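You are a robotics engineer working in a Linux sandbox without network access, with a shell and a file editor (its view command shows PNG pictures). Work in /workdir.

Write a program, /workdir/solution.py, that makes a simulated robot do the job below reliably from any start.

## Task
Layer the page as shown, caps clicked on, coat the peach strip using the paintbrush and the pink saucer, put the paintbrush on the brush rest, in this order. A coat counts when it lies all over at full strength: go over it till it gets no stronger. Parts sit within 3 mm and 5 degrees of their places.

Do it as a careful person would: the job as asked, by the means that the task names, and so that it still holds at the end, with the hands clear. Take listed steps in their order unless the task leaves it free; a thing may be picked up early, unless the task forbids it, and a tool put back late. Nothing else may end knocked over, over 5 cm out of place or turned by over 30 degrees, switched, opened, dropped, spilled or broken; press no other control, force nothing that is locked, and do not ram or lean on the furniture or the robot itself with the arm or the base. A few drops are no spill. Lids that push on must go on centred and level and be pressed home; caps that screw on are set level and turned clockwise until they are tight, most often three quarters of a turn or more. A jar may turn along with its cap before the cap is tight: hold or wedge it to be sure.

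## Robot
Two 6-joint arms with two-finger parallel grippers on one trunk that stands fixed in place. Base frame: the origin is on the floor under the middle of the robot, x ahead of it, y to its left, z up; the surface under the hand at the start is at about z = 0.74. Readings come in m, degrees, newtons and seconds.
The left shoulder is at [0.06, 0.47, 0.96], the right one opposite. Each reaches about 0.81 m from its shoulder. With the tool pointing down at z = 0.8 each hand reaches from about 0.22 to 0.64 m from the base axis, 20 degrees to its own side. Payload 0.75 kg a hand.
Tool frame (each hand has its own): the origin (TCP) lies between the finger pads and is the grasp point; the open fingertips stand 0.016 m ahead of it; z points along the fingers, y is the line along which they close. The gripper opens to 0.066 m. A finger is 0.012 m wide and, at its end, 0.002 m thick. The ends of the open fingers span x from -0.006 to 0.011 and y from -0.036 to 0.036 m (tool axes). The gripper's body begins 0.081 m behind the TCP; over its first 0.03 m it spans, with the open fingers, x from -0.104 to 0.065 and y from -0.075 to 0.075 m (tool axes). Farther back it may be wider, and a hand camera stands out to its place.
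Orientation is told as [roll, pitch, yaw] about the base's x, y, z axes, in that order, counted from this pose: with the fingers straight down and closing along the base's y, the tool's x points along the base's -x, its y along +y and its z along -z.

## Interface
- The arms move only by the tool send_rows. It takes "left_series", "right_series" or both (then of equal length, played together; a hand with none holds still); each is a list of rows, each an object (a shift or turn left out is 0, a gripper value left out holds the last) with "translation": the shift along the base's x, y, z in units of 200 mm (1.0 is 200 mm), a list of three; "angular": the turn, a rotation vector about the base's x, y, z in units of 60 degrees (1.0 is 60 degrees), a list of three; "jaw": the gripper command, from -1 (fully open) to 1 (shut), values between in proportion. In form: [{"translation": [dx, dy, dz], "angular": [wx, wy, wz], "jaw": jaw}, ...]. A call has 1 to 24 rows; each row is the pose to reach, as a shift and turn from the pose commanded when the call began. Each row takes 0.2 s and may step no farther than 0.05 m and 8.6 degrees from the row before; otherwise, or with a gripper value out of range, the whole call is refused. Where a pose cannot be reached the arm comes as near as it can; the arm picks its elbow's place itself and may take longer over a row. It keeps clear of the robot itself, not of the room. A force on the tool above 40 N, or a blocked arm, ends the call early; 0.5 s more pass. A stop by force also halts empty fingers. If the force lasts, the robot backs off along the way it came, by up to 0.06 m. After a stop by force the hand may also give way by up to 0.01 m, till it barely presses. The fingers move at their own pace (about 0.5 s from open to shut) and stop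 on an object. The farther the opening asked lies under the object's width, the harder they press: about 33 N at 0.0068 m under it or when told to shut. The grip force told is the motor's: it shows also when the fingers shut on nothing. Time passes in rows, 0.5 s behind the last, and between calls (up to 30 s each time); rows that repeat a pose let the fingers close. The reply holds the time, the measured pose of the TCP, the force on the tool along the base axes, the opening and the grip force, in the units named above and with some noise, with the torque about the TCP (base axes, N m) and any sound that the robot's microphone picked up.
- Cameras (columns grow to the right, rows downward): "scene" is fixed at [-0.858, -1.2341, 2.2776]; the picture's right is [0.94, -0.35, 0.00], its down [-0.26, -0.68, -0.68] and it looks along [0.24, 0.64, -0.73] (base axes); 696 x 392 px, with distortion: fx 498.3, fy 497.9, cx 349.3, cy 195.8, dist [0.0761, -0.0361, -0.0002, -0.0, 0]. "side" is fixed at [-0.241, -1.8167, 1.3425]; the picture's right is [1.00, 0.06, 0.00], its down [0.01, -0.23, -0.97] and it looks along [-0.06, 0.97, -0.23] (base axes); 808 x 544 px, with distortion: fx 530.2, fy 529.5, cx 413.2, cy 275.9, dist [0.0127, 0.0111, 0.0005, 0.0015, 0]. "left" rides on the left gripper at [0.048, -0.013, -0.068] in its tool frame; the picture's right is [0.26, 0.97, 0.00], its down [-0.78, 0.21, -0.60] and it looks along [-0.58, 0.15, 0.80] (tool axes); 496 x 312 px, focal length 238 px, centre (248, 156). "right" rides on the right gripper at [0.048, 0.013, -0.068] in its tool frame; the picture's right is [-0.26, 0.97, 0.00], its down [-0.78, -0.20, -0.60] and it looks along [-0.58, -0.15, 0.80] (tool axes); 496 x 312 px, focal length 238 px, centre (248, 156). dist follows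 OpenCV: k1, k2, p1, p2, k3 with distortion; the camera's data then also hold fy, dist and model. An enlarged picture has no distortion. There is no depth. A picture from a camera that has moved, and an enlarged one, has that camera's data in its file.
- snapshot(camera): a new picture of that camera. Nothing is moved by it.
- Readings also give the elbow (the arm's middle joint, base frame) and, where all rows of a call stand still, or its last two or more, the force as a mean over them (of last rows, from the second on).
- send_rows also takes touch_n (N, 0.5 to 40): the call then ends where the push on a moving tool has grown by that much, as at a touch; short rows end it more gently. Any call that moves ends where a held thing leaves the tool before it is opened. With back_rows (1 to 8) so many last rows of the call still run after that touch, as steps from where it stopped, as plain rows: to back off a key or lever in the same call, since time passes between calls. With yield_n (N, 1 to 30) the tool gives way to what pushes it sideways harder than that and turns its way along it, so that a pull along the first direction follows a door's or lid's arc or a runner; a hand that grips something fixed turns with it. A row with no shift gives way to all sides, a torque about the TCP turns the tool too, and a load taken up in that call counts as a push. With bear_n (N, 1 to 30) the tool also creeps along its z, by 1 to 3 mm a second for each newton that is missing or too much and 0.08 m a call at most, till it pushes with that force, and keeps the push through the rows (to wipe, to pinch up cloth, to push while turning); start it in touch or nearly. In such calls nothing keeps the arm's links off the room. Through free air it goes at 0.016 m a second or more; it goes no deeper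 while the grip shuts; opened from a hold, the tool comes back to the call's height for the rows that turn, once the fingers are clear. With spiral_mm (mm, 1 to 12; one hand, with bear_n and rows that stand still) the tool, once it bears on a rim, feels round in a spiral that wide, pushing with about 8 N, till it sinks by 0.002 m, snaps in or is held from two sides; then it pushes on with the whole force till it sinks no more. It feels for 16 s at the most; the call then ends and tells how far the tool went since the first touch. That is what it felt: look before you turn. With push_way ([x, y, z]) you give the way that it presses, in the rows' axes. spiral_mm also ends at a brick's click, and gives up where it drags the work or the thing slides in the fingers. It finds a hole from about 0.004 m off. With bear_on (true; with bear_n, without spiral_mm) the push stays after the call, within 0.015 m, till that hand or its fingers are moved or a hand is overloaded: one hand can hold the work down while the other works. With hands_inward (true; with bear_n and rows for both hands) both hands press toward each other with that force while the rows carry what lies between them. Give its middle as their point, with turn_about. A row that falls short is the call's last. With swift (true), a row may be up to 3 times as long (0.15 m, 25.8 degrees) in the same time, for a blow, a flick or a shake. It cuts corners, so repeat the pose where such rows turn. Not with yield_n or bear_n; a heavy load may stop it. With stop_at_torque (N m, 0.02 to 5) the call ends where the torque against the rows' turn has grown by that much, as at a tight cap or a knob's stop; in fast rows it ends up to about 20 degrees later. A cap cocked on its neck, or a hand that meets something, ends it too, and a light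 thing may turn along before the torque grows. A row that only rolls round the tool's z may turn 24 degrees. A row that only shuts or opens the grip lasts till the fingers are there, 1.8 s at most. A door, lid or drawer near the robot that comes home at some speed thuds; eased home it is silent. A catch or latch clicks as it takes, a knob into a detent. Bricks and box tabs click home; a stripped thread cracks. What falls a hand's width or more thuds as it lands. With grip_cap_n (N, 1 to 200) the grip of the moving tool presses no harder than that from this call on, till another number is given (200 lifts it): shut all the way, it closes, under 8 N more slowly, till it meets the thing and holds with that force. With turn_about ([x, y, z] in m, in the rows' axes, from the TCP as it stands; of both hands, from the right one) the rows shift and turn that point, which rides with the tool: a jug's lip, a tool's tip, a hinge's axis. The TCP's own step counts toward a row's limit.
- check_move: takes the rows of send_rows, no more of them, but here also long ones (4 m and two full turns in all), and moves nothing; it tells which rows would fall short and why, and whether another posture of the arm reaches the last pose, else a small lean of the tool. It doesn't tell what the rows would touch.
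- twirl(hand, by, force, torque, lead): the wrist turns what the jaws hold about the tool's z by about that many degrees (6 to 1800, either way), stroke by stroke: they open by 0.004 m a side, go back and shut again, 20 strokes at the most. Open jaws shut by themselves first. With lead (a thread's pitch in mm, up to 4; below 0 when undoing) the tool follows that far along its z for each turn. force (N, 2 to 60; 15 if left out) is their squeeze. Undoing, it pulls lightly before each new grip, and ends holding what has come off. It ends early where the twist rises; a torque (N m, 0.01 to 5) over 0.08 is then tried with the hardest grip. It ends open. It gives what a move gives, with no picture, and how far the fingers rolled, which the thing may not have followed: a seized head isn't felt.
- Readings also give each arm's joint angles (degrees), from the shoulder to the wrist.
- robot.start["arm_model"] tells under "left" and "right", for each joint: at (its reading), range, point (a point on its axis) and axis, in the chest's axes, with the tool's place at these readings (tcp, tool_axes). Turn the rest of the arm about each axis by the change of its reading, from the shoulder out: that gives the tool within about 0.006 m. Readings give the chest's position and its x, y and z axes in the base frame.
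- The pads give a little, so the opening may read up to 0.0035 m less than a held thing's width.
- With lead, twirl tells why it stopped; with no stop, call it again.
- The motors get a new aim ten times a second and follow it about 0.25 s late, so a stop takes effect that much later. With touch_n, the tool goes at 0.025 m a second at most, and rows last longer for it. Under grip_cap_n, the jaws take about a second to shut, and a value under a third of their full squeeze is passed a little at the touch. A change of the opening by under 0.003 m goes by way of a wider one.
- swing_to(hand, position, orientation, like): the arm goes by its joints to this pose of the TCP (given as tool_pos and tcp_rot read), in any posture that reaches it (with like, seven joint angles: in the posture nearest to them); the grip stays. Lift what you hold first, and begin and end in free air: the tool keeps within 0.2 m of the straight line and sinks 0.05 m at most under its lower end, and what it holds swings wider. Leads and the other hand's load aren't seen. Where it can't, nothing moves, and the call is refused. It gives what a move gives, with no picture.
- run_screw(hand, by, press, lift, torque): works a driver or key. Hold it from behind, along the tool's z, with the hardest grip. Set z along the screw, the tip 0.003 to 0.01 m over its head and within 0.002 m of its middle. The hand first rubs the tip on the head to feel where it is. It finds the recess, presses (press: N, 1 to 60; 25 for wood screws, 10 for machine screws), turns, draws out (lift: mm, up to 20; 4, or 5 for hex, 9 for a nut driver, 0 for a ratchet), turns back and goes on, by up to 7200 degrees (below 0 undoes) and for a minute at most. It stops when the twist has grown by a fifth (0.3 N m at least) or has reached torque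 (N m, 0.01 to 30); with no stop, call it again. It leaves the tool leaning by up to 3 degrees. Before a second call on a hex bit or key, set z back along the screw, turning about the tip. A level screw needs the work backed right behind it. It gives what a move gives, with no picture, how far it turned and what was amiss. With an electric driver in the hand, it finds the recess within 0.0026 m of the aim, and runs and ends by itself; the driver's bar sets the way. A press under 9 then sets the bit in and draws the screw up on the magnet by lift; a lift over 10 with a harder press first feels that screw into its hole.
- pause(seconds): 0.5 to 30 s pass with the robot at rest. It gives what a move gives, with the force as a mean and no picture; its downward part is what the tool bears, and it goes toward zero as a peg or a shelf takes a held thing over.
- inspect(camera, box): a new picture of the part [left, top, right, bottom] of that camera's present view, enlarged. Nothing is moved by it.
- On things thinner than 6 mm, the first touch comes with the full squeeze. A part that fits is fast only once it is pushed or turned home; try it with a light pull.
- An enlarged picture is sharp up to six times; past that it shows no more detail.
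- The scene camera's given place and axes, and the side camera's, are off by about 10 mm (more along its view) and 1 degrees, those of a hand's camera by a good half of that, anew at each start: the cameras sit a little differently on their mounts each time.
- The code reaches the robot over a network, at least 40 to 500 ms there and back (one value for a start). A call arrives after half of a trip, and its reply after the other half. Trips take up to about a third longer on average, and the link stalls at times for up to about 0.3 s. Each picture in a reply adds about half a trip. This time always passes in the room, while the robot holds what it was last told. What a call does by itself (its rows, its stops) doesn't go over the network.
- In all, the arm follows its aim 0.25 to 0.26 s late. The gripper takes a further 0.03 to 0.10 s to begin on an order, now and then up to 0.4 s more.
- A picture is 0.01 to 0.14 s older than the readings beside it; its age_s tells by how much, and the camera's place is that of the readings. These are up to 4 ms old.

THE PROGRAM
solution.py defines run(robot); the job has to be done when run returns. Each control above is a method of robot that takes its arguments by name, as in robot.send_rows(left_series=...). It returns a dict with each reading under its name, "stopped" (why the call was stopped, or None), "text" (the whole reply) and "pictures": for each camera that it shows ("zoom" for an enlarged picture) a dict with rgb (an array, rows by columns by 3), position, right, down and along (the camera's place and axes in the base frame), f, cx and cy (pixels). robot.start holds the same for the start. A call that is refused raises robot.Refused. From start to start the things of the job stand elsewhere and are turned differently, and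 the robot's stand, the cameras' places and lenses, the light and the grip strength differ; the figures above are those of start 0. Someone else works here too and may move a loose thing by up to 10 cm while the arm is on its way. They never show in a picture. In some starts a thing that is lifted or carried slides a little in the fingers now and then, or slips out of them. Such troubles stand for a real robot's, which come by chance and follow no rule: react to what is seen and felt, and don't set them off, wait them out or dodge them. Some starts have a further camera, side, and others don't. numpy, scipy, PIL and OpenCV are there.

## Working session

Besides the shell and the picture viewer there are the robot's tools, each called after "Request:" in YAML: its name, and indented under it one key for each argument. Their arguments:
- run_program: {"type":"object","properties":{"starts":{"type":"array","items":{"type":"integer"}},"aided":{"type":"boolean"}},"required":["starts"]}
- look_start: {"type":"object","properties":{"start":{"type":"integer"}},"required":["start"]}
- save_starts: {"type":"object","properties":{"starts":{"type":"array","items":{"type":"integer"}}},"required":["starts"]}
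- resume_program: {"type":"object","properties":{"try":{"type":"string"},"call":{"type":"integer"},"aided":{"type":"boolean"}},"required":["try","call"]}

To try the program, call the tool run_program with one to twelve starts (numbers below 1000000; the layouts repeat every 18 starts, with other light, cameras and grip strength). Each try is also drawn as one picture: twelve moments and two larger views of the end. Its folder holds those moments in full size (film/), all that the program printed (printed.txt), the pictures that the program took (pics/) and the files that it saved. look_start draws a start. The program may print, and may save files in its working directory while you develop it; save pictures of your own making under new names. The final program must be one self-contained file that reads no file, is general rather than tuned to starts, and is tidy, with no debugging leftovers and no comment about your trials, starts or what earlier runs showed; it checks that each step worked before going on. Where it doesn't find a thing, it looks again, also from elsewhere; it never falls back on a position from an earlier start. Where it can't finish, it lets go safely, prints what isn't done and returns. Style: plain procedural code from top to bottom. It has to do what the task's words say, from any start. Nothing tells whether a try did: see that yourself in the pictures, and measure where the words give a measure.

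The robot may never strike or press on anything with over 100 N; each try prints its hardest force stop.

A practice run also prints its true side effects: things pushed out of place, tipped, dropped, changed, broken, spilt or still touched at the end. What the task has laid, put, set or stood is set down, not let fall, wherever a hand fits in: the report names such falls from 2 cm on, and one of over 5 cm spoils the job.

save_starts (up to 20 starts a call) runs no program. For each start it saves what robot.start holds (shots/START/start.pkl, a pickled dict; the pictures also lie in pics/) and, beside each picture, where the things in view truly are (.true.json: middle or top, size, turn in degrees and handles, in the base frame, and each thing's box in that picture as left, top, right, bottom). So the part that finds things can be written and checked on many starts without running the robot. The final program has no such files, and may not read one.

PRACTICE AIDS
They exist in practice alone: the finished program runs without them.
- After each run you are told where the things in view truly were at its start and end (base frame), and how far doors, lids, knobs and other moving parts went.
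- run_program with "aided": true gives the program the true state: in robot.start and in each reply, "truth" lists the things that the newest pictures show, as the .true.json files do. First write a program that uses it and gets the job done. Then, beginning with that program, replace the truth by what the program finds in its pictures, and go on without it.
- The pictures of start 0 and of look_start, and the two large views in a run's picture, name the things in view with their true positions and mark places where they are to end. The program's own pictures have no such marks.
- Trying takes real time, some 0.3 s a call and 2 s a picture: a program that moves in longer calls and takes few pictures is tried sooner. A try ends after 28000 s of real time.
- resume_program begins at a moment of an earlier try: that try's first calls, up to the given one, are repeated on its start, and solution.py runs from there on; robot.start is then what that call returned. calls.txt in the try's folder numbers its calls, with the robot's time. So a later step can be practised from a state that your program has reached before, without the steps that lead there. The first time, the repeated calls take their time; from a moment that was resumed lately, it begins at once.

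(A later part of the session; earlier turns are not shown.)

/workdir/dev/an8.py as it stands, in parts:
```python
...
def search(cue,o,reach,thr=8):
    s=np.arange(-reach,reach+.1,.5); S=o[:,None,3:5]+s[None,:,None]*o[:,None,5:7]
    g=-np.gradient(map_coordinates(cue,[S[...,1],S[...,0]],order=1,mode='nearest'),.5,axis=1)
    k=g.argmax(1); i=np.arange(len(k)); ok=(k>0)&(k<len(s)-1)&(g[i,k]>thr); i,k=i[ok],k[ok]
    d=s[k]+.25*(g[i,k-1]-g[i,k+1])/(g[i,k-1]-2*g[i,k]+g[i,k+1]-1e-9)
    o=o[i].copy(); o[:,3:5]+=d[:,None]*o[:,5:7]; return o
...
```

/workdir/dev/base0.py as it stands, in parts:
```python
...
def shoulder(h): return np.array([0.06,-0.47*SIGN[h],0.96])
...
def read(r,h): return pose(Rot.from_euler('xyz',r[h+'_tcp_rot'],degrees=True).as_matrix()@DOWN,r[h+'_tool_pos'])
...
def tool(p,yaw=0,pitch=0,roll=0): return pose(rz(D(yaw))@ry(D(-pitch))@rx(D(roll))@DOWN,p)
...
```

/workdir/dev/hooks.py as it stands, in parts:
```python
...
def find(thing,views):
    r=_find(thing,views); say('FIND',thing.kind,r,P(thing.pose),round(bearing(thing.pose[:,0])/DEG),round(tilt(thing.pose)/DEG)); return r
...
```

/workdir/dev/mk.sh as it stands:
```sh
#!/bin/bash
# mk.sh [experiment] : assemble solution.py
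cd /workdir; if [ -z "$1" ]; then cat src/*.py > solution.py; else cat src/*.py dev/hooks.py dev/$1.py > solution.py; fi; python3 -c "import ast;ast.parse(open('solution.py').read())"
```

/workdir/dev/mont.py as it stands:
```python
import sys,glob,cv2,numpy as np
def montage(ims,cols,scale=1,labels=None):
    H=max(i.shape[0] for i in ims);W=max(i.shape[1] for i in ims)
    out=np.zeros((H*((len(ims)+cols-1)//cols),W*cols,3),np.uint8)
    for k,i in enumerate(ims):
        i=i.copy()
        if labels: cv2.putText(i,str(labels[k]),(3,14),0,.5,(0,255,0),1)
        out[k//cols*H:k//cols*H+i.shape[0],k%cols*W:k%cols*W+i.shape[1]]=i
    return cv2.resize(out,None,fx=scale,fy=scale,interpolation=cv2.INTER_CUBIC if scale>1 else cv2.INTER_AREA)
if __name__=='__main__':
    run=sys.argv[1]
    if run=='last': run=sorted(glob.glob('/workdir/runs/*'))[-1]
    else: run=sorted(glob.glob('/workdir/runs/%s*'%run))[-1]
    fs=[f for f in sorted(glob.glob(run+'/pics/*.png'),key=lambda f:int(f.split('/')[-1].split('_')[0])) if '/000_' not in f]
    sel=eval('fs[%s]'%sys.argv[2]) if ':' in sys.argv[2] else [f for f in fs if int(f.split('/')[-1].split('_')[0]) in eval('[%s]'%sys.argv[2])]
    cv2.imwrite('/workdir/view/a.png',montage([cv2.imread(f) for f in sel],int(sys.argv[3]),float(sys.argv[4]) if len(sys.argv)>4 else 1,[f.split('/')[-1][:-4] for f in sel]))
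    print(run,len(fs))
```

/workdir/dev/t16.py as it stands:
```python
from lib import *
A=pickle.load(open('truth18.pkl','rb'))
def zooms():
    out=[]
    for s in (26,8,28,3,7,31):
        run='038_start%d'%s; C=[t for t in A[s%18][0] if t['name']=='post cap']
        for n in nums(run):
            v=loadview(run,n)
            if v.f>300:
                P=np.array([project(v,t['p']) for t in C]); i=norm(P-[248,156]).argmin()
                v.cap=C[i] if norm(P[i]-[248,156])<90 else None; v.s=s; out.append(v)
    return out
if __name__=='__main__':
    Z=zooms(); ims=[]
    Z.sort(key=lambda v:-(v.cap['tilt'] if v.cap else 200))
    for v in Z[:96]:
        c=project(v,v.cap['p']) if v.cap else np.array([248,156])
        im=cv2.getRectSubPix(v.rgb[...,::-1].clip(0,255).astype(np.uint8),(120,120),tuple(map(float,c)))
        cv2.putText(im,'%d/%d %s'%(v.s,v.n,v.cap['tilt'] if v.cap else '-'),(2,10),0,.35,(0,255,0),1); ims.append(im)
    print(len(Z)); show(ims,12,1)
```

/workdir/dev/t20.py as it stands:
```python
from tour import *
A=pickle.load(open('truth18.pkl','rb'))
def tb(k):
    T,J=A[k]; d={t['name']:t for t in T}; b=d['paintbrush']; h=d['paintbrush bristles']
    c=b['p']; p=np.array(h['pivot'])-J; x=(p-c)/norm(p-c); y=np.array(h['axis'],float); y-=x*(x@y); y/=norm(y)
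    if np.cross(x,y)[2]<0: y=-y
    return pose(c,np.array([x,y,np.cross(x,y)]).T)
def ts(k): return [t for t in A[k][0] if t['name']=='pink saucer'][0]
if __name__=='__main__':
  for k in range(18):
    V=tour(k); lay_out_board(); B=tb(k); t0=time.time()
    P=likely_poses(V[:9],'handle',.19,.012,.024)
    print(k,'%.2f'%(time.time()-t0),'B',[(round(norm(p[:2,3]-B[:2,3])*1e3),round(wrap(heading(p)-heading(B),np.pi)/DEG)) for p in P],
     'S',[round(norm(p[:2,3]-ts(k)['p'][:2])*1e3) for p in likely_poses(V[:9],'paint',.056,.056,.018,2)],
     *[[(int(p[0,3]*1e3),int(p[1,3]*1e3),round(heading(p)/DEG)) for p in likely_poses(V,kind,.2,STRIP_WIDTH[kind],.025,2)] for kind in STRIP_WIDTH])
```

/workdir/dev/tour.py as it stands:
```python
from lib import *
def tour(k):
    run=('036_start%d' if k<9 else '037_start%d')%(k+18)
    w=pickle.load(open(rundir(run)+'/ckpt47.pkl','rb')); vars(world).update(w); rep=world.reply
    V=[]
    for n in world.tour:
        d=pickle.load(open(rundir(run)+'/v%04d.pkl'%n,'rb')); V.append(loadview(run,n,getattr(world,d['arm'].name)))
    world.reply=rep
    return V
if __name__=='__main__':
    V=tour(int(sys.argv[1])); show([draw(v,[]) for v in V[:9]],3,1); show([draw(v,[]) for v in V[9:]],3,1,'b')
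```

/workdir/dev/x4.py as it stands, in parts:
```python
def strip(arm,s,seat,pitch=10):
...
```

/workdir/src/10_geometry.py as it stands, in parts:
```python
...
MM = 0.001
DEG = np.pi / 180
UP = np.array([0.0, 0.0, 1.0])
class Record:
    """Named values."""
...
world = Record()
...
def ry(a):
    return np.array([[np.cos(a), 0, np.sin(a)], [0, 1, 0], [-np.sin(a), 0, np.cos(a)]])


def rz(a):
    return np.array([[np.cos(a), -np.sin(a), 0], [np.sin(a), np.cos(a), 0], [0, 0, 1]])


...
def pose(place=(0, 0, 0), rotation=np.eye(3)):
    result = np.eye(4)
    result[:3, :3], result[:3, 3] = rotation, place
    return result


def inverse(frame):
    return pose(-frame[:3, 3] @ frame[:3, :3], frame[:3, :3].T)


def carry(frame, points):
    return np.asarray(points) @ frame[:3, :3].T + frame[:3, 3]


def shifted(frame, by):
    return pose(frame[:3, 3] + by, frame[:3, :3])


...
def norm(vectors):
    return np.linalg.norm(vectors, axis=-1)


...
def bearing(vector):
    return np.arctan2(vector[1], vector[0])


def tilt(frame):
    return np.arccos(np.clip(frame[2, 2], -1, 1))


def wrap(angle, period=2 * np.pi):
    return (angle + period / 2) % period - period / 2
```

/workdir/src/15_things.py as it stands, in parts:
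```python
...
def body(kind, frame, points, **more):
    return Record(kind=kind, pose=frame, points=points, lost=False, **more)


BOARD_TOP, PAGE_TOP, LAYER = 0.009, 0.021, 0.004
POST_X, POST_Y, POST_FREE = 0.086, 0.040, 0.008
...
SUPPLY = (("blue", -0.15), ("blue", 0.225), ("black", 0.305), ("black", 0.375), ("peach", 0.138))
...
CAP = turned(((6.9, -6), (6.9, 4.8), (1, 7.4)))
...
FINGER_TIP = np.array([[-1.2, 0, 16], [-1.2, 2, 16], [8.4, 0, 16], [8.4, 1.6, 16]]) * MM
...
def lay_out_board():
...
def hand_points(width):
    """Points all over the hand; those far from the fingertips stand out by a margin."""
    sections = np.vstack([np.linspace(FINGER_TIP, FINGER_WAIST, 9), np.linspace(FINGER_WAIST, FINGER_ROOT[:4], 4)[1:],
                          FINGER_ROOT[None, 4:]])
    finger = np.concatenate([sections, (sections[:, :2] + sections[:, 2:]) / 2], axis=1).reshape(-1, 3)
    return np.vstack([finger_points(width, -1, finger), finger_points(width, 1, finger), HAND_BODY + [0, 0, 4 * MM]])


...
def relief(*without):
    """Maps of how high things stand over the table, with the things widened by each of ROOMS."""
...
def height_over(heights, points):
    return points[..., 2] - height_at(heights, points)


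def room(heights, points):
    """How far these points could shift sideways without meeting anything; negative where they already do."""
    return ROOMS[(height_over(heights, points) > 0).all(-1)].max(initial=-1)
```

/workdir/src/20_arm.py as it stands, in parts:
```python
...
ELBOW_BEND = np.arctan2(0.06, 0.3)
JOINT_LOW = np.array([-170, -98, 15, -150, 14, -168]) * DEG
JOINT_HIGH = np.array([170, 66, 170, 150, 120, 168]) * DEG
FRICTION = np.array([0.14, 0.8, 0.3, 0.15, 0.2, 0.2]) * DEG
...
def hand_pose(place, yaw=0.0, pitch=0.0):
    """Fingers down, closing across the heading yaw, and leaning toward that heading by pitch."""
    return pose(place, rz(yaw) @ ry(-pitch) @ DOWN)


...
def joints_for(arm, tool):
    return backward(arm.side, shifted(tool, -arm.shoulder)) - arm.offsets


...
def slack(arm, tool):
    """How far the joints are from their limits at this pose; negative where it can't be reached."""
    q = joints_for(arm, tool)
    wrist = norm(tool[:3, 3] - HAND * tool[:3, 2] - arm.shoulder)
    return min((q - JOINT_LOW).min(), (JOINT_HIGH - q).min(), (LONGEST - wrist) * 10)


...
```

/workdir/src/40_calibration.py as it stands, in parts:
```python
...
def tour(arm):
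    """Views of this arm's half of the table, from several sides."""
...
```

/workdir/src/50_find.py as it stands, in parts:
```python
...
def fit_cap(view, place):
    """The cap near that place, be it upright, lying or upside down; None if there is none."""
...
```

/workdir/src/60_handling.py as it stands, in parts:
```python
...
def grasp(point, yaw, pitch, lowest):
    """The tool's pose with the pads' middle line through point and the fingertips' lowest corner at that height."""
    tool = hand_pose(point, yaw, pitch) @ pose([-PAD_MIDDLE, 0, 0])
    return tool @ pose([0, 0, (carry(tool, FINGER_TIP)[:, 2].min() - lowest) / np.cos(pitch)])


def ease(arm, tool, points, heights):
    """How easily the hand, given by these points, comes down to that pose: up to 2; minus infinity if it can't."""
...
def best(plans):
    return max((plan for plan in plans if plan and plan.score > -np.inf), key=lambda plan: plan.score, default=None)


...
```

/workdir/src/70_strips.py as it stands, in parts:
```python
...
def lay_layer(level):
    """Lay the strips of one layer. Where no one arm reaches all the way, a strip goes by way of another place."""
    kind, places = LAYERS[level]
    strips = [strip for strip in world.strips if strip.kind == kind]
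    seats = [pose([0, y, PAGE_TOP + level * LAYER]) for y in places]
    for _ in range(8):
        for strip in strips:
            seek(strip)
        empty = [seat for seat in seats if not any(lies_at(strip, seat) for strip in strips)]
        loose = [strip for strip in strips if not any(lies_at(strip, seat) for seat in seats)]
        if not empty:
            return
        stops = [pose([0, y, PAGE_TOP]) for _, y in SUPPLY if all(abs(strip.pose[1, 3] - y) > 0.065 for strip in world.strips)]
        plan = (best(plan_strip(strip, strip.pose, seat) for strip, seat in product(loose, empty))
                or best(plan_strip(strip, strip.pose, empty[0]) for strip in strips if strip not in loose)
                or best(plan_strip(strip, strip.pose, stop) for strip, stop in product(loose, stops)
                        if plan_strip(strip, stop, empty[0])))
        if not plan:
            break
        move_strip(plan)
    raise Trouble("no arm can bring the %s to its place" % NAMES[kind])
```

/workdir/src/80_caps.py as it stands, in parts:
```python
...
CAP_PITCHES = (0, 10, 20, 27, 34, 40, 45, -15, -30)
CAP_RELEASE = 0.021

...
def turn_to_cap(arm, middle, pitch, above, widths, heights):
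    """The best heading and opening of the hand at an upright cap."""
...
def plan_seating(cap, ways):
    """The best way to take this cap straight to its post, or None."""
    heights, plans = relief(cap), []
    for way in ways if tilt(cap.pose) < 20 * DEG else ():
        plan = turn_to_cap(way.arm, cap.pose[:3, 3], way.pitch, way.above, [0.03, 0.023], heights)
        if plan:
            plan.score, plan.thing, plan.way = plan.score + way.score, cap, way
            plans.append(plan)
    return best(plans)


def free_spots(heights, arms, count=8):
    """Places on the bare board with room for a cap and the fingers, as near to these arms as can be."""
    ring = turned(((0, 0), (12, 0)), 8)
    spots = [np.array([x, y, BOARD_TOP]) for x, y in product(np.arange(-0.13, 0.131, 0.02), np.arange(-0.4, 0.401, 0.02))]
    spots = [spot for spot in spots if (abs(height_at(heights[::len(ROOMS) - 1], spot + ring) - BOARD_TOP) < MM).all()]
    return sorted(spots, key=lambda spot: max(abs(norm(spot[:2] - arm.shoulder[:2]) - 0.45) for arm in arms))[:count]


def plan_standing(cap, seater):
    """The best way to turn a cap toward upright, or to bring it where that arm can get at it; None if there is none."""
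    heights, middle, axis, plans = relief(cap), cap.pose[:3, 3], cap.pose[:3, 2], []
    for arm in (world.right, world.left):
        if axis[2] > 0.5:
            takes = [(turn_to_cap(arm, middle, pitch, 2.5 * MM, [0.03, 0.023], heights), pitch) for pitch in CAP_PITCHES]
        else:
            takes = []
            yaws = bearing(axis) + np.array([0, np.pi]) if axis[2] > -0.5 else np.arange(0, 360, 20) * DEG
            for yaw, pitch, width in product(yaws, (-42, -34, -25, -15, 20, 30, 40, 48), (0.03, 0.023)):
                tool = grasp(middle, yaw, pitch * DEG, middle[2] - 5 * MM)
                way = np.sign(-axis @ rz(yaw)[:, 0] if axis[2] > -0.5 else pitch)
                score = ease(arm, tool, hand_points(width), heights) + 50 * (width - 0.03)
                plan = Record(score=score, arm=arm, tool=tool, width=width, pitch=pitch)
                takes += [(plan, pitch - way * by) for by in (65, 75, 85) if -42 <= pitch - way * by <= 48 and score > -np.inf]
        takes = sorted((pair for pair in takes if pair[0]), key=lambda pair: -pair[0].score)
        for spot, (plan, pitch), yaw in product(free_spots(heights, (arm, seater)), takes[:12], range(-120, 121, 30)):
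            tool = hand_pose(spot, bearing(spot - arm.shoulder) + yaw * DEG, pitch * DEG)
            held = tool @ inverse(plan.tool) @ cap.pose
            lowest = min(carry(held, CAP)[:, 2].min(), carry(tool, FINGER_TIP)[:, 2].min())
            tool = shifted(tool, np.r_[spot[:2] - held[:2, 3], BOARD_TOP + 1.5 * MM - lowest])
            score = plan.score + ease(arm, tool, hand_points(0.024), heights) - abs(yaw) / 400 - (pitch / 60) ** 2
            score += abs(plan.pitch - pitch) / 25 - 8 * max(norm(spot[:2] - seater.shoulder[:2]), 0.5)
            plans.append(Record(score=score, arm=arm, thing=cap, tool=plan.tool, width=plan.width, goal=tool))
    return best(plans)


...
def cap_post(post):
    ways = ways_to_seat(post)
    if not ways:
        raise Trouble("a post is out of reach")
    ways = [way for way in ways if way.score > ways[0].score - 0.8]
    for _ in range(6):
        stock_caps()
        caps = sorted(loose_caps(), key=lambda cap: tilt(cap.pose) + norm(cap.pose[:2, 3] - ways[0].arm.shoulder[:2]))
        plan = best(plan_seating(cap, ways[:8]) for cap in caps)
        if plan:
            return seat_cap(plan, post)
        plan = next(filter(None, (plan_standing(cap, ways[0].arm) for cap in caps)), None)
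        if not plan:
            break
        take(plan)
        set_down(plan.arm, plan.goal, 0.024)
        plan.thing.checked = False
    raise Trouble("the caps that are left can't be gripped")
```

```bash
cd /workdir/dev; cat > t23.py <<'E'
from t20 import *
def P(T): return (T[:3,3]*1e3).round().astype(int).tolist()
def yp(T):
    yaw=bearing(T[:,1])-np.pi/2; return '%d/%d'%(round(wrap(yaw)/DEG),round(np.arcsin(T[:3,2]@rz(yaw)[:,0])/DEG))
def take(plan): plan.arm.held=plan.thing; plan.arm.grip=inverse(plan.thing.pose)@plan.tool; print(' ',plan.arm.name[0].upper(),plan.thing.kind,P(plan.thing.pose)[:2],yp(plan.tool),'%.1f'%plan.score,end='')
def set_down(arm,tool,w):
    t=arm.held; t.pose=tool@inverse(arm.grip); arm.held=None; print(' ->',P(t.pose),yp(tool),'tilt %d'%(tilt(t.pose)/DEG),end=';')
    if t.kind=='cap': t.pose=pose([*t.pose[:2,3],.015]) if tilt(t.pose)<.8 else pose([*t.pose[:2,3],.016],rz(bearing(t.pose[:,2]))@ry(np.pi/2))
def see_again(*a): pass
def check_cap(c): c.checked=True
def move_strip(plan): take(plan); plan.arm.held=None; plan.thing.pose=plan.seat; print(' ->',P(plan.seat)[1],end=';')
def seat_cap(plan,post): take(plan); plan.arm.held=None; plan.thing.pose=shifted(post.pose,.006*UP); post.cap=plan.thing; print(' => %s %.1f'%(yp(plan.way.tool),plan.way.above*1e3),end=';')
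def setup(k):
    V=tour(k); lay_out_board()
    for a in (world.left,world.right): a.held=None
    find(world.brush,V[:9]); find(world.saucer,V[:9])
    for t in A[k][0]:
        if t['name']=='post cap': world.caps.append(body('cap',pose(t['p'],rz(np.pi/2 if k!=13 else 0)@ry(t['tilt']*DEG)),CAP,checked=True))
if __name__=='__main__':
  for k in map(int,sys.argv[1:]):
    setup(k); print('==',k,A[k][1],len(world.caps))
    for step,a in [(clear_brush,())]+[(lay_layer,(i,)) for i in range(3)]+[(cap_post,(p,)) for p in world.posts]:
        t0=time.time()
        try: step(*a)
        except Trouble as e: print('TROUBLE',e,end='')
        print(' (%.1fs)'%(time.time()-t0),end='\n' if step is not lay_layer else '')
E
python3 t23.py 0 4 13
```

```text
Traceback (most recent call last):
  File "/workdir/dev/t23.py", line 21, in <module>
    setup(k); print('==',k,A[k][1],len(world.caps))
    ~~~~~^^^
  File "/workdir/dev/t23.py", line 14, in setup
    V=tour(k); lay_out_board()
  File "/workdir/dev/tour.py", line 7, in tour
    d=pickle.load(open(rundir(run)+'/v%04d.pkl'%n,'rb')); V.append(loadview(run,n,getattr(world,d['arm'].name)))
                                                                   ~~~~~~~~^^^^^^^^^^^^^^^^^^^^^^^^^^^^^^^^^^^^
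  File "/workdir/dev/lib.py", line 21, in loadview
    a=arm or d['arm']; world.reply={a.name+'_gripper_width':d['width']}; v=view_of(a,d['picture']); v.n=n; v.truth=d['truth']; return v
                                                                           ~~~~~~~^^^^^^^^^^^^^^^^
  File "<string>", line 505, in view_of
  File "<string>", line 512, in place_view
AttributeError: 'Record' object has no attribute 'held'
```

```bash
cd /workdir/dev; sed -i "s/a=arm or d\['arm'\]; world.reply/a=arm or d['arm']; vars(a).setdefault('held',None); world.reply/" lib.py; python3 t23.py 0 4 13
```

```text
== 0 [0.44 0.05 0.74] 6Traceback (most recent call last):
  File "/workdir/dev/t23.py", line 24, in <module>
    try: step(*a)
         ~~~~^^^^
  File "<string>", line 1406, in clear_brush
  File "<string>", line 1366, in move_brush_aside
  File "<string>", line 1033, in take
  File "<string>", line 422, in travel
  File "<string>", line 388, in follow
  File "<string>", line 369, in send
AttributeError: 'Record' object has no attribute 'robot'
```

```bash
cd /workdir/dev; wc -l ../src/*; sed -i "s/^def setup(k):/import lib\nfor f in (take,set_down,see_again,check_cap,move_strip,seat_cap): setattr(lib,f.__name__,f)\ndef setup(k):/" t23.py; python3 t23.py 0 4 13
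```

```text
  113 ../src/10_geometry.py
  130 ../src/15_things.py
  246 ../src/20_arm.py
  192 ../src/30_vision.py
  130 ../src/40_calibration.py
  176 ../src/50_find.py
  111 ../src/60_handling.py
   68 ../src/70_strips.py
  139 ../src/80_caps.py
   78 ../src/85_brush.py
   23 ../src/90_job.py
 1406 total
== 0 [0.44 0.05 0.74] 6
  R brush [75, -243] 171/3 8.5 -> [60, -510, 8] 30/0 tilt 2; (0.3s)
  R blue [0, -150] 0/10 6.3 -> -40;  L blue [0, 225] 0/10 6.3 -> 40; (0.2s)  L black [0, 305] 0/10 6.1 -> 40;  L black [0, 375] 0/10 5.8 -> -40; (0.2s)  L peach [0, 138] 0/10 6.4 -> 0; (0.0s)  R cap [136, -112] 39/27 -1.3 -> [-130, -120, 17] -1/27 tilt 0;  L cap [-130, -120] -65/20 3.3 => -54/20 2.5; (1.0s)
  R cap [129, -246] -1/27 2.8 => 61/27 2.5; (0.4s)
  R cap [50, -276] 0/20 3.0 => 93/20 2.5; (0.4s)
  R cap [21, -314] 28/10 3.5 => 74/10 2.5; (0.3s)
  R cap [-33, -455] -49/34 2.4 => 49/34 2.5; (0.2s)
TROUBLE the caps that are left can't be gripped (0.2s)
== 4 [ 0.54 -0.05  0.74] 6
 (0.0s)
  R blue [0, -150] 0/10 6.4 -> -40;  L blue [0, 225] 0/30 5.3 -> 40; (0.2s)  L black [0, 305] 0/20 5.2 -> 40;  R black [0, 40] 0/20 3.5 -> -40;  L black [0, 375] 0/20 5.0 -> 40; (0.3s)TROUBLE no arm can bring the peach strip to its place (0.2s)  R cap [-186, -20] 9/45 1.7 => 39/45 2.5; (0.3s)
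  R cap [-133, -329] -30/34 2.6 => 34/34 2.5; (0.5s)
  R cap [-138, -291] -24/10 3.3 => 50/10 2.5; (0.5s)
  R cap [31, -203] 83/0 3.2 => 44/0 2.5; (0.4s)
  R cap [-97, -96] 85/40 2.0 => 37/40 2.5; (0.2s)
  R cap [68, -214] -84/10 1.1 => 47/10 4.5; (0.2s)
== 13 [0.54 0.15 0.74] 6
  R brush [-59, -209] 142/-13 8.0 -> [-40, -495, 9] 165/-15 tilt 6; (0.4s)
  L blue [0, 225] 0/10 6.3 -> 40;  L blue [0, -150] 0/20 5.7 -> -40; (0.2s)  L black [0, 305] 0/10 6.2 -> 40;  L black [0, 375] 0/10 6.1 -> -40; (0.2s)  L peach [0, 138] 0/10 6.4 -> 0; (0.0s)  L cap [-176, -141] -56/20 3.0 => -56/20 2.5; (0.5s)
  L cap [-178, -35] -94/27 2.4 => -32/27 4.5; (0.4s)
  L cap [-109, -256] -57/34 2.4 => -80/34 2.5; (0.4s)
  R cap [-58, -217] 44/20 -1.2 -> [-130, -120, 16] 55/20 tilt 0;  L cap [-130, -120] -51/10 3.5 => -87/10 2.5; (0.7s)
  R cap [21, -275] 65/27 -0.8 -> [-130, -120, 16] 55/27 tilt 0;  L cap [-130, -120] -51/20 3.0 => -29/20 2.5; (0.6s)
  R cap [-115, -412] -15/20 -0.8 -> [-130, -120, 16] 55/20 tilt 0;  L cap [-130, -120] -51/10 3.6 => -39/10 2.5; (0.6s)
```

```bash
cd /workdir/dev; cat > t24.py <<'E'
from t23 import *
setup(4); lay_layer(0); lay_layer(1); print()
s=world.strips[4]; H=relief(s); L=world.left; seat=pose([0,0,.029])
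for x in (-.064,-.075):
  for pitch in (30,40,45,50,55):
    lowest=-(1.2+4.8*np.sin(pitch*DEG))*MM; g=grasp([x,0,.002],0,pitch*DEG,lowest); T=shifted(seat@g,(1.2*MM-lowest)*UP)
    print(x,pitch,[round(slack(L,t),3) for t in (s.pose@g,T,shifted(T,.035*UP))],[room(H,carry(t,hand_points(.066))) for t in (s.pose@g,T)],joints_for(L,T)/DEG)
for k in (0,1,3,7): print([(t['p'],t['yaw'],t['tilt']) for t in A[k][0] if t['name']=='post cap' and t['tilt']>5])
from t16 import zooms
lay_out_board()
for v in zooms():
    if v.cap and 60<v.cap['tilt']<120:
        c=fit_cap(v,v.cap['p']); ray=v.cap['p']-v.eye[:3,3]; print(v.s,round(np.arccos(-ray[2]/norm(ray))/DEG),c and (P(c.pose),c.pose[:3,2].round(2)))
E
python3 t24.py
```

```text
  R blue [0, -150] 0/10 6.4 -> -40;  L blue [0, 225] 0/30 5.3 -> 40;  L black [0, 305] 0/20 5.2 -> 40;  R black [0, 40] 0/20 3.5 -> -40;  L black [0, 375] 0/20 5.0 -> 40;
-0.064 30 [np.float64(0.363), np.float64(-0.222), np.float64(-0.164)] [np.float64(0.014), np.float64(0.01)] [ 59.5717  78.7003  11.3181 -28.1682  74.9238  61.3052]
-0.064 40 [np.float64(0.366), np.float64(-0.049), np.float64(0.01)] [np.float64(0.014), np.float64(0.006)] [ 62.0908  68.8201  35.2468 -41.9768  60.9466  75.6374]
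-0.064 45 [np.float64(0.356), np.float64(-0.029), np.float64(0.036)] [np.float64(0.01), np.float64(0.006)] [ 63.259   67.6403  40.0712 -49.2864  58.2412  82.3444]
-0.064 50 [np.float64(0.339), np.float64(-0.023), np.float64(0.046)] [np.float64(0.01), np.float64(0.01)] [ 64.3421  67.321   43.4326 -56.7182  56.8617  89.0346]
-0.064 55 [np.float64(0.316), np.float64(-0.029), np.float64(0.045)] [np.float64(0.01), np.float64(0.006)] [ 65.3209  67.6631  45.7039 -64.0516  56.5794  95.4901]
-0.075 30 [np.float64(0.382), np.float64(-0.107), np.float64(-0.067)] [np.float64(0.014), np.float64(0.0)] [ 60.4706  72.1556  24.5343 -29.3222  69.3796  65.3095]
-0.075 40 [np.float64(0.382), np.float64(-0.012), np.float64(0.048)] [np.float64(0.014), np.float64(-1.0)] [ 63.0354  66.7043  39.5542 -42.9178  59.8772  78.0654]
-0.075 45 [np.float64(0.371), np.float64(0.002), np.float64(0.066)] [np.float64(0.014), np.float64(-1.0)] [ 64.2238  65.912   43.6158 -50.1904  57.7031  84.6484]
-0.075 50 [np.float64(0.353), np.float64(0.003), np.float64(0.072)] [np.float64(0.014), np.float64(-1.0)] [ 65.3251  65.8256  46.5277 -57.5453  56.704   91.22  ]
-0.075 55 [np.float64(0.328), np.float64(-0.006), np.float64(0.068)] [np.float64(0.01), np.float64(-1.0)] [ 66.3199  66.3219  48.5089 -64.7626  56.7162  97.5401]
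[(array([-0.157,  0.038,  0.007]), 86.0, 89)]
[(array([-0.157, -0.177,  0.007]), -97.0, 87)]
[(array([ 0.015, -0.427,  0.007]), 3.0, 88)]
[(array([ 0.158, -0.164,  0.007]), -90.0, 90)]
3 40 ([15, -427, 7], array([ 0.02, -1.  ,  0.  ]))
3 10 ([14, -427, 7], array([-0.  , -1.  ,  0.01]))
3 29 ([15, -426, 7], array([ 0.03, -1.  , -0.  ]))
3 23 ([15, -426, 6], array([ 0.  , -1.  ,  0.01]))
3 3 ([15, -426, 8], array([-0.01, -1.  ,  0.01]))
3 44 ([15, -427, 6], array([ 0.03, -1.  ,  0.  ]))
7 66 ([158, -164, 7], array([ 1.  , -0.04, -0.  ]))
7 30 ([157, -164, 7], array([ 1.  ,  0.01, -0.01]))
7 36 ([157, -164, 7], array([ 1.  ,  0.01, -0.  ]))
7 44 ([157, -163, 7], array([ 1.  ,  0.05, -0.  ]))
```

```bash
cd /workdir; cat > dev/ed.py <<'E'
def sub(p,a,b):
    import glob
    p=glob.glob('/workdir/src/'+p+'*')[0]; s=open(p).read(); assert s.count(a)>=1,(p,a); open(p,'w').write(s.replace(a,b))
def cut(p,a):
    import glob
    p=glob.glob('/workdir/src/'+p+'*')[0]; s=open(p).read(); open(p,'w').write(s[:s.index(a)])
def add(p,t):
    import glob
    open(glob.glob('/workdir/src/'+p+'*')[0],'a').write(t)
def func(p,name,new):
    import glob,re
    p=glob.glob('/workdir/src/'+p+'*')[0]; s=open(p).read(); m=re.search(r'^def %s\(.*?(?=^\S|\Z)(?<!^def )'%name,s,re.S|re.M)
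    i=s.index('def %s('%name); m=re.compile(r'\n\n\n(?=\S)|\n*\Z').search(s,i); open(p,'w').write(s[:i]+new.strip('\n')+s[m.start():])
E
cd dev; python3 - <<'E'
from ed import *
sub('20','[170, 66, 170, 150, 120, 168]','[170, 69, 170, 160, 120, 168]'); sub('20','[-170, -98, 15, -150, 14, -168]','[-170, -98, 15, -160, 14, -168]')
sub('70','''        stops = [pose([0, y, PAGE_TOP]) for _, y in SUPPLY if all(abs(strip.pose[1, 3] - y) > 0.065 for strip in world.strips)]
''','''        stops = [pose([0, y, PAGE_TOP]) for _, y in SUPPLY] + [pose([0, y, seats[0][2, 3]]) for y in (-POST_Y, POST_Y)]
        stops = [stop for stop in stops if (height_over(relief(*world.posts)[0], carry(stop, strips[0].points)) > -MM).all()]
''')
func('80','plan_standing','''
def takes_for_standing(arm, cap, heights):
    """Ways to grip a cap, each with the hand's pitch at which it is then set down nearer to upright."""
    middle, axis = cap.pose[:3, 3], cap.pose[:3, 2]
    if axis[2] > 0.5:
        plans = [turn_to_cap(arm, middle, pitch, 2.5 * MM, CAP_OPENINGS, heights) for pitch in CAP_PITCHES]
        return [(plan, plan.pitch) for plan in plans if plan]
    lying, takes = axis[2] > -0.5, []
    yaws = bearing(axis) + np.arange(4) * np.pi / 2 if lying else np.arange(0, 360, 20) * DEG
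    for yaw, pitch, width, along in product(yaws, (-42, -34, -25, -15, 0, 20, 30, 40, 48), CAP_OPENINGS, (0, 2 * MM * lying)):
        tool = grasp(middle + along * axis, yaw, pitch * DEG, middle[2] - 5 * MM)
        score = ease(arm, tool, hand_points(width), heights) + 50 * (width - CAP_OPENINGS[0]) - 50 * along
        plan = Record(score=score, tool=tool, width=width, pitch=pitch)
        way = round(-axis @ rz(yaw)[:, 0]) if lying else np.sign(pitch)
        takes += [(plan, pitch - way * by) for by in (65, 75, 85) if -42 <= pitch - way * by <= 48 and score > -np.inf]
    return takes


def plan_standing(cap, seater):
    """The best way to turn a cap toward upright, or to bring it where that arm can get at it; None if there is none."""
    heights, plans = relief(cap), []
    for arm in (world.right, world.left):
        takes = takes_for_standing(arm, cap, heights)
        takes = sorted(takes, key=lambda take: take[0].score + abs(take[0].pitch - take[1]) / 25, reverse=True)[:12]
        for spot, (plan, pitch), yaw in product(free_spots(heights, (arm, seater)), takes, range(-120, 121, 30)):
            tool = hand_pose(spot, bearing(spot - arm.shoulder) + yaw * DEG, pitch * DEG)
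            held = tool @ inverse(plan.tool) @ cap.pose
            lowest = min(carry(held, CAP)[:, 2].min(), carry(tool, FINGER_TIP)[:, 2].min())
            tool = shifted(tool, np.r_[spot[:2] - held[:2, 3], BOARD_TOP + 1.5 * MM - lowest])
            score = plan.score + ease(arm, tool, hand_points(CAP_OPENINGS[-1]), heights) - abs(yaw) / 400 - (pitch / 60) ** 2
            score += abs(plan.pitch - pitch) / 25 - 8 * max(norm(spot[:2] - seater.shoulder[:2]), 0.5)
            plans.append(Record(score=score, arm=arm, thing=cap, tool=plan.tool, width=plan.width, goal=tool))
    return best(plans)
''')
sub('80','CAP_RELEASE = 0.021','CAP_OPENINGS, CAP_RELEASE = (0.03, 0.023), 0.021')
sub('80','[0.03, 0.023]','CAP_OPENINGS'); sub('80','plan.goal, 0.024','plan.goal, CAP_OPENINGS[-1]')
E
sed -i "s/rz(np.pi\/2 if k!=13 else 0)@ry/rz({0:np.pi,1:np.pi-.12,3:-np.pi\/2}.get(k,0))@ry/" t23.py; python3 t23.py 0 4 | cut -c1-400;  python3 t23.py 1 2 3 5 6 7 8 9 10 11 12 14 15 16 17 | grep -a "==\|TROUBLE\|brush\|tilt" | cut -c1-330
```

```text
== 0 [0.44 0.05 0.74] 6
  R brush [75, -243] 171/3 8.5 -> [60, -510, 8] 30/0 tilt 2; (0.3s)
  R blue [0, -150] 0/10 6.4 -> -40;  L blue [0, 225] 0/10 6.3 -> 40; (0.4s)  L black [0, 305] 0/10 6.1 -> 40;  L black [0, 375] 0/0 5.8 -> -40; (0.4s)  L peach [0, 138] 0/10 6.4 -> 0; (0.1s)  R cap [136, -112] 39/27 -1.2 -> [-130, -120, 17] -1/27 tilt 0;  L cap [-130, -120] -65/20 3.3 => -54/20 2.5; (0.9s)
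  R cap [129, -246] -1/27 2.9 => 61/27 2.5; (0.4s)
  R cap [50, -276] 0/20 3.1 => 93/20 2.5; (0.3s)
  R cap [-33, -455] 11/0 3.5 => 89/0 2.5; (0.3s)
  R cap [21, -314] -17/34 2.5 => 49/34 2.5; (0.2s)
  L cap [-157, 38] 0/48 2.8 -> [10, 200, 17] 31/-37 tilt 3;  L cap [10, 200] -29/0 3.6 => -54/0 2.5; (0.7s)
== 4 [ 0.54 -0.05  0.74] 6
 (0.0s)
  R blue [0, -150] 0/10 6.4 -> -40;  L blue [0, 225] 0/20 5.5 -> 40; (0.4s)  L black [0, 305] 0/20 5.4 -> 40;  R black [0, 40] 0/20 3.6 -> -40;  L black [0, 375] 0/20 5.1 -> 40; (0.6s)  L peach [0, 138] 0/40 4.9 -> 0; (0.2s)  R cap [-133, -329] -30/40 1.6 => 39/40 4.5; (0.3s)
  R cap [-186, -20] 9/27 2.5 => 34/27 4.5; (0.5s)
  R cap [-138, -291] -39/20 3.1 => 95/20 2.5; (0.4s)
  R cap [31, -203] 83/0 3.0 => 44/0 4.5; (0.4s)
  R cap [-97, -96] 85/40 2.1 => 37/40 2.5; (0.2s)
  R cap [68, -214] -84/10 1.3 => 47/10 4.5; (0.2s)
== 1 [0.49 0.   0.74] 6
  R blue [0, -150] 0/10 6.4 -> -40;  L blue [0, 225] 0/10 6.3 -> 40; (0.5s)  L black [0, 305] 0/10 6.2 -> 40;  L black [0, 375] 0/20 4.6 -> -40; (0.4s)  L peach [0, 138] 0/10 6.1 -> 0; (0.2s)  R cap [-6, -98] 87/27 -0.5 -> [-130, 120, 17] 64/27 tilt 0;  L cap [-130, 120] -94/27 2.6 => -54/27 2.5; (1.0s)
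  R cap [-157, -177] -7/48 2.5 -> [10, -360, 17] -46/-37 tilt 1;  R cap [10, -360] 14/10 3.6 => 54/10 2.5; (0.5s)
== 2 [0.49 0.   0.74] 6
  R brush [-89, -204] 35/8 8.7 -> [20, -315, 17] -135/0 tilt 1; (0.3s)
== 3 [0.54 0.05 0.74] 6
  R brush [-23, -237] -36/0 8.4 -> [20, -480, 8] -15/0 tilt 3; (0.4s)
  R cap [5, -207] -27/10 -1.4 -> [-130, -120, 17] 49/10 tilt 0;  L cap [-130, -120] -87/45 1.6 => -39/45 4.5; (0.7s)
  R cap [-180, -338] 31/0 -1.1 -> [-130, -120, 16] 49/0 tilt 0;  L cap [-130, -120] -57/20 3.2 => -59/20 2.5; (0.8s)
  R cap [-11, -515] 1/0 -1.1 -> [-130, -120, 16] 49/0 tilt 0;  L cap [-130, -120] -42/34 2.4 => -36/34 2.5; (0.5s)
  R cap [15, -427] 90/48 1.5 -> [-130, -120, 17] 169/-37 tilt 3;  L cap [-130, -120] -57/20 3.2 => -46/20 2.5; (0.5s)
== 5 [0.49 0.1  0.74] 6
  R brush [84, -245] 39/15 8.5 -> [-20, -330, 17] 165/15 tilt 4; (0.4s)
  R cap [-31, -258] 38/0 -0.6 -> [-130, -120, 17] 56/0 tilt 0;  L cap [-130, -120] -58/10 3.5 => -73/10 2.5; (0.9s)
  R cap [-145, -377] 34/0 -0.6 -> [-130, -120, 17] 56/0 tilt 0;  L cap [-130, -120] -58/20 3.3 => -35/20 2.5; (0.6s)
== 6 [0.49 0.   0.74] 6
  R brush [-41, -260] 94/6 8.4 -> [40, -525, 8] 15/0 tilt 4; (0.4s)
== 7 [0.44 0.   0.74] 6
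  R brush [68, -238] 2/-4 8.4 -> [60, -510, 8] -150/0 tilt 4; (0.3s)
TROUBLE the caps that are left can't be gripped (0.2s)
== 8 [0.44 0.05 0.74] 6
  R brush [69, -227] 2/-8 8.4 -> [0, -300, 17] 15/0 tilt 0; (0.4s)
  R cap [169, -159] 0/48 1.6 -> [-130, -120, 18] -32/-37 tilt 95;  L cap [-130, -120] -32/48 2.9 -> [-10, 180, 17] 28/-37 tilt 4;  L cap [-10, 180] -77/20 3.2 => -42/20 2.5; (1.2s)
  R cap [171, -336] -180/-25 1.2 -> [-130, -120, 19] -2/40 tilt 115;  R cap [-130, -120] 178/48 1.6 -> [-130, -120, 17] -32/-37 tilt 4;  R cap [-130, -120] 58/10 3.5 => 60/10 2.5; (1.2s)
== 9 [0.44 0.1  0.74] 6
  R brush [40, -196] -91/-9 8.8 -> [40, -495, 8] -15/0 tilt 1; (0.3s)
  R cap [-9, -281] 38/0 -0.4 -> [-130, -120, 17] 61/0 tilt 0;  L cap [-130, -120] -64/20 3.1 => -87/20 2.5; (1.0s)
  R cap [143, -192] 36/27 -0.8 -> [-130, -120, 16] 31/27 tilt 0;  L cap [-130, -120] -64/10 3.5 => -79/10 2.5; (0.8s)
  R cap [-182, -405] 40/0 -0.5 -> [-130, -120, 16] 61/0 tilt 0;  L cap [-130, -120] -64/10 3.6 => -39/10 2.5; (0.7s)
== 10 [0.49 0.1  0.74] 6
  R cap [-64, -268] 99/0 -0.7 -> [-130, -120, 17] 56/0 tilt 0;  L cap [-130, -120] -58/10 3.5 => -73/10 2.5; (1.0s)
  R cap [-183, -386] 36/0 -0.6 -> [-130, -120, 16] 56/0 tilt 0;  L cap [-130, -120] -58/20 3.3 => -35/20 2.5; (0.6s)
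  R cap [-168, -282] -180/-42 2.2 -> [-130, -120, 18] 86/43 tilt 95;  L cap [-130, -120] -94/40 2.3 -> [10, 280, 18] -71/-35 tilt 15;  L cap [10, 280] -11/0 3.6 => -47/0 2.5; (1.4s)
== 11 [0.49 0.05 0.74] 6
  R cap [65, -100] 85/34 -1.8 -> [-130, -120, 16] -7/34 tilt 0;  L cap [-130, -120] -61/27 3.0 => -39/27 2.5; (0.6s)
== 12 [0.49 0.   0.74] 6
  R brush [-113, -250] 50/7 9.0 -> [40, -525, 8] 15/0 tilt 5; (0.4s)
  R blue [0, -150] 0/10 6.4 -> -40;  L blue [0, 225] 0/10 6.3 -> 40; (0.5s)  L black [0, 305] 0/10 6.2 -> 40;  L black [0, 375] 0/40 4.4 -> -40; (0.5s)  L peach [0, 138] 0/10 6.3 -> 0; (0.2s)  R cap [-86, -207] -24/34 -0.5 -> [-130, 120, 16] 62/34 tilt 0;  L cap [-130, 120] -95/27 2.8 => -55/27 2.5; (1.1s)
== 14 [0.44 0.15 0.74] 6
  R cap [-131, -412] 40/0 -0.1 -> [-130, -120, 17] 63/0 tilt 0;  L cap [-130, -120] -62/0 3.6 => -35/0 2.5; (0.7s)
  R cap [-50, -411] 32/0 -0.1 -> [-130, -120, 17] 63/0 tilt 0;  L cap [-130, -120] -62/0 3.6 => -49/0 2.5; (0.6s)
== 15 [ 0.44 -0.05  0.74] 6
  R brush [38, -203] 92/8 8.6 -> [40, -525, 8] -165/0 tilt 0; (0.4s)
== 16 [0.49 0.05 0.74] 6
  R brush [84, -243] 126/6 8.4 -> [60, -510, 8] 30/0 tilt 0; (0.4s)
  L blue [0, 225] 0/10 6.3 -> 40;  R blue [0, -150] 0/20 6.0 -> -40; (0.5s)  L black [0, 305] 0/10 6.2 -> 40;  L black [0, 375] 0/10 5.9 -> -40; (0.4s)  L peach [0, 138] 0/10 6.4 -> 0; (0.2s)  R cap [-145, -374] 26/0 -1.0 -> [-130, -120, 17] 52/0 tilt 0;  L cap [-130, -120] -61/27 3.0 => -66/27 2.5; (1.1s)
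  R cap [-147, -415] 20/0 -1.0 -> [-130, -120, 17] 52/0 tilt 0;  L cap [-130, -120] -61/27 3.0 => -39/27 2.5; (0.6s)
== 17 [ 0.44 -0.05  0.74] 6
  R brush [-126, -269] 102/1 8.9 -> [40, -525, 8] 15/0 tilt 1; (0.4s)
```

```bash
cd /workdir/dev; python3 - <<'E'
from ed import *
sub('80','for by in (65, 75, 85) if','for by in (0, 65, 75, 85) if')
E
python3 t23.py 7 | cut -c1-400 | tail -2; ./mk.sh x19
```

```text
  R cap [-158, -367] -6/27 0.7 => 45/27 4.5; (0.2s)
  R cap [158, -164] 0/20 -1.0 -> [-90, -120, 17] 20/20 tilt 90;  R cap [-90, -120] -160/40 2.1 -> [50, -360, 18] -46/-35 tilt 14;  R cap [50, -360] 14/0 3.6 => 57/0 2.5; (1.1s)
```

Request:
run_program:
  starts: [0]
  aided: true

```text
start 0: the program crashed; ended at 1014 s after 590 calls; force stops 0; side effects: none; picture: runs/039_start0/film.png
truly, at the start (base frame, m): blue strip middle [0.44, 0.275, 0.763], turned -90.0 degrees; blue strip middle [0.44, -0.1, 0.763], turned -90.0 degrees; black strip middle [0.44, 0.355, 0.763], turned -90.0 degrees; black strip middle [0.44, 0.425, 0.763], turned -90.0 degrees; peach strip middle [0.44, 0.188, 0.763], turned -90.0 degrees; post cap middle [0.461, -0.264, 0.755], turned 53.0 degrees; post cap middle [0.576, -0.062, 0.755], turned -141.0 degrees; post cap middle [0.283, 0.088, 0.747], turned 86.0 degrees; post cap middle [0.49, -0.226, 0.755], turned -106.0 degrees; post cap middle [0.407, -0.405, 0.746], turned 103.0 degrees; paintbrush middle [0.514, -0.193, 0.769], turned 171.0 degrees; pink saucer middle [0.496, -0.38, 0.753], turned 12.0 degrees; brush rest top [0.415, -0.185, 0.765], turned 90.0 degrees; paintbrush bristles middle [0.41, -0.177, 0.773], turned to 0.1 degrees (shut -45.0, open 45.0); journal with brass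 posts middle [0.44, 0.05, 0.765], turned -90.0 degrees; brown work board middle [0.44, 0.05, 0.755], turned -90.0 degrees
truly, at the end (base frame, m): blue strip middle [0.438, 0.089, 0.763], turned -90.0 degrees; blue strip middle [0.438, 0.009, 0.763], turned -90.0 degrees; black strip middle [0.438, 0.089, 0.767], turned -90.0 degrees; black strip middle [0.438, 0.008, 0.767], turned -90.0 degrees; peach strip middle [0.438, 0.049, 0.771], turned -90.0 degrees; post cap middle [0.353, 0.009, 0.776], turned 99.0 degrees; post cap middle [0.353, 0.089, 0.776], turned -73.0 degrees; post cap middle [0.525, 0.049, 0.78], turned -168.0 degrees; paintbrush middle [0.497, -0.461, 0.747], turned 30.0 degrees; pink saucer middle [0.495, -0.381, 0.753], turned 12.0 degrees; brush rest top [0.414, -0.185, 0.765], turned 90.0 degrees; leaflet middle [0.751, 0.047, 0.873], turned -83.0 degrees; journal with brass posts middle [0.439, 0.049, 0.765], turned -90.0 degrees; brown work board middle [0.44, 0.05, 0.755], turned -90.0 degrees; paintbrush bristles middle [0.588, -0.408, 0.746], turned to 0.1 degrees (shut -45.0, open 45.0); cream work board middle [0.72, 0.05, 0.563], turned -90.0 degrees
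truly, parts that move: paintbrush bristles turns from -45 (shut) to 45 (open) degrees: 0.1 at the start, 0.1 to 0.1 on the way, 0.1 at the end
 cap [0. 0. 0. 0. 0. 0.] 0 0.00  False
[547] SETBACK the cap has moved
  [558] sight left True [-1.2 -0.8 -0.3  0.1  0.   0. ] left [-0.7 -0.9  0.1  0.1  0.1  0.1]
[558] check [240  10 126] -> []
  [562] sight right True [ 0.5 -0.6 -2.2 -0.3  0.1 -0.1] left [ 0.5 -0.7 -2.1 -0.3  0.1 -0.1]
[562] check [-203 -117    6] -> []
  [566] sight left False [0. 0. 0. 0. 0. 0.] left [0. 0. 0. 0. 0. 0.]
[566] check [-156   38    6] -> []
[566] TAKE left cap [220 119 138] tilt 89 yaw 168 pitch -42 w 0.03 score 2.80
  [571] sight left True [-0.6 -0.3  3.7  0.  -0.1  0.1] left [-0.5 -0.3  3.7  0.  -0.1  0.1]
[572]   locate see_before_gripping cap [ 0.   1.9  1.6 -0.4  0.   0. ] 6 0.09  False
[572] SETBACK the cap has moved
  [575] sight left True [-1.7  0.9  1.1  0.   0.2  0.1] left [-1.6  0.7  1.   0.   0.2  0.1]
  [577] sight left True [-1.4  0.1  1.1 -0.1  0.1  0. ] left [-1.4  0.1  1.1 -0.1  0.1  0. ]
  [579] sight left True [ 1.7 -0.4  5.3  0.1 -0.3 -0.2] left [ 1.7 -0.5  5.2  0.1 -0.3 -0.2]
  [581] sight left False [0. 0. 0. 0. 0. 0.] left [0. 0. 0. 0. 0. 0.]
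[582] check [244 113 132] -> [(array([218, 117, 143]), 90, 171)]
  [584] sight left False [0. 0. 0. 0. 0. 0.] left [0. 0. 0. 0. 0. 0.]
[585] check [247  27 138] -> [(array([221,  28, 140]), 88, 169)]
  [587] sight left False [0. 0. 0. 0. 0. 0.] left [0. 0. 0. 0. 0. 0.]
[587] check [248  41 142] -> []
[587] TAKE left cap [218 117 143] tilt 90 yaw -9 pitch 48 w 0.03 score 2.84
  [589] sight left False [0. 0. 0. 0. 0. 0.] left [0. 0. 0. 0. 0. 0.]
[590]   locate see_before_gripping cap [ 0.3  6.2  3.3 -7.4  0.  -0. ] 3 0.04  False
[590] SETBACK the cap has moved
[590] TROUBLE the cap has moved
Traceback (most recent call last):
  File "solution.py", line 1496, in run
    for post in world.posts: keep_trying(cap_post,post)
                             ~~~~~~~~~~~^^^^^^^^^^^^^^^
  File "solution.py", line 1490, in keep_trying
    say('STEP',step.__name__,[x if isinstance(x,int) else P(x.pose) for x in a],'t=%d'%world.reply['clock']); r=_keep(step,*a); ckpt(); return r
                                                                                                                ~~~~~^^^^^^^^^
  File "solution.py", line 1098, in keep_trying
    raise Trouble(reason)
<run_path>.Trouble: the cap has moved
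```

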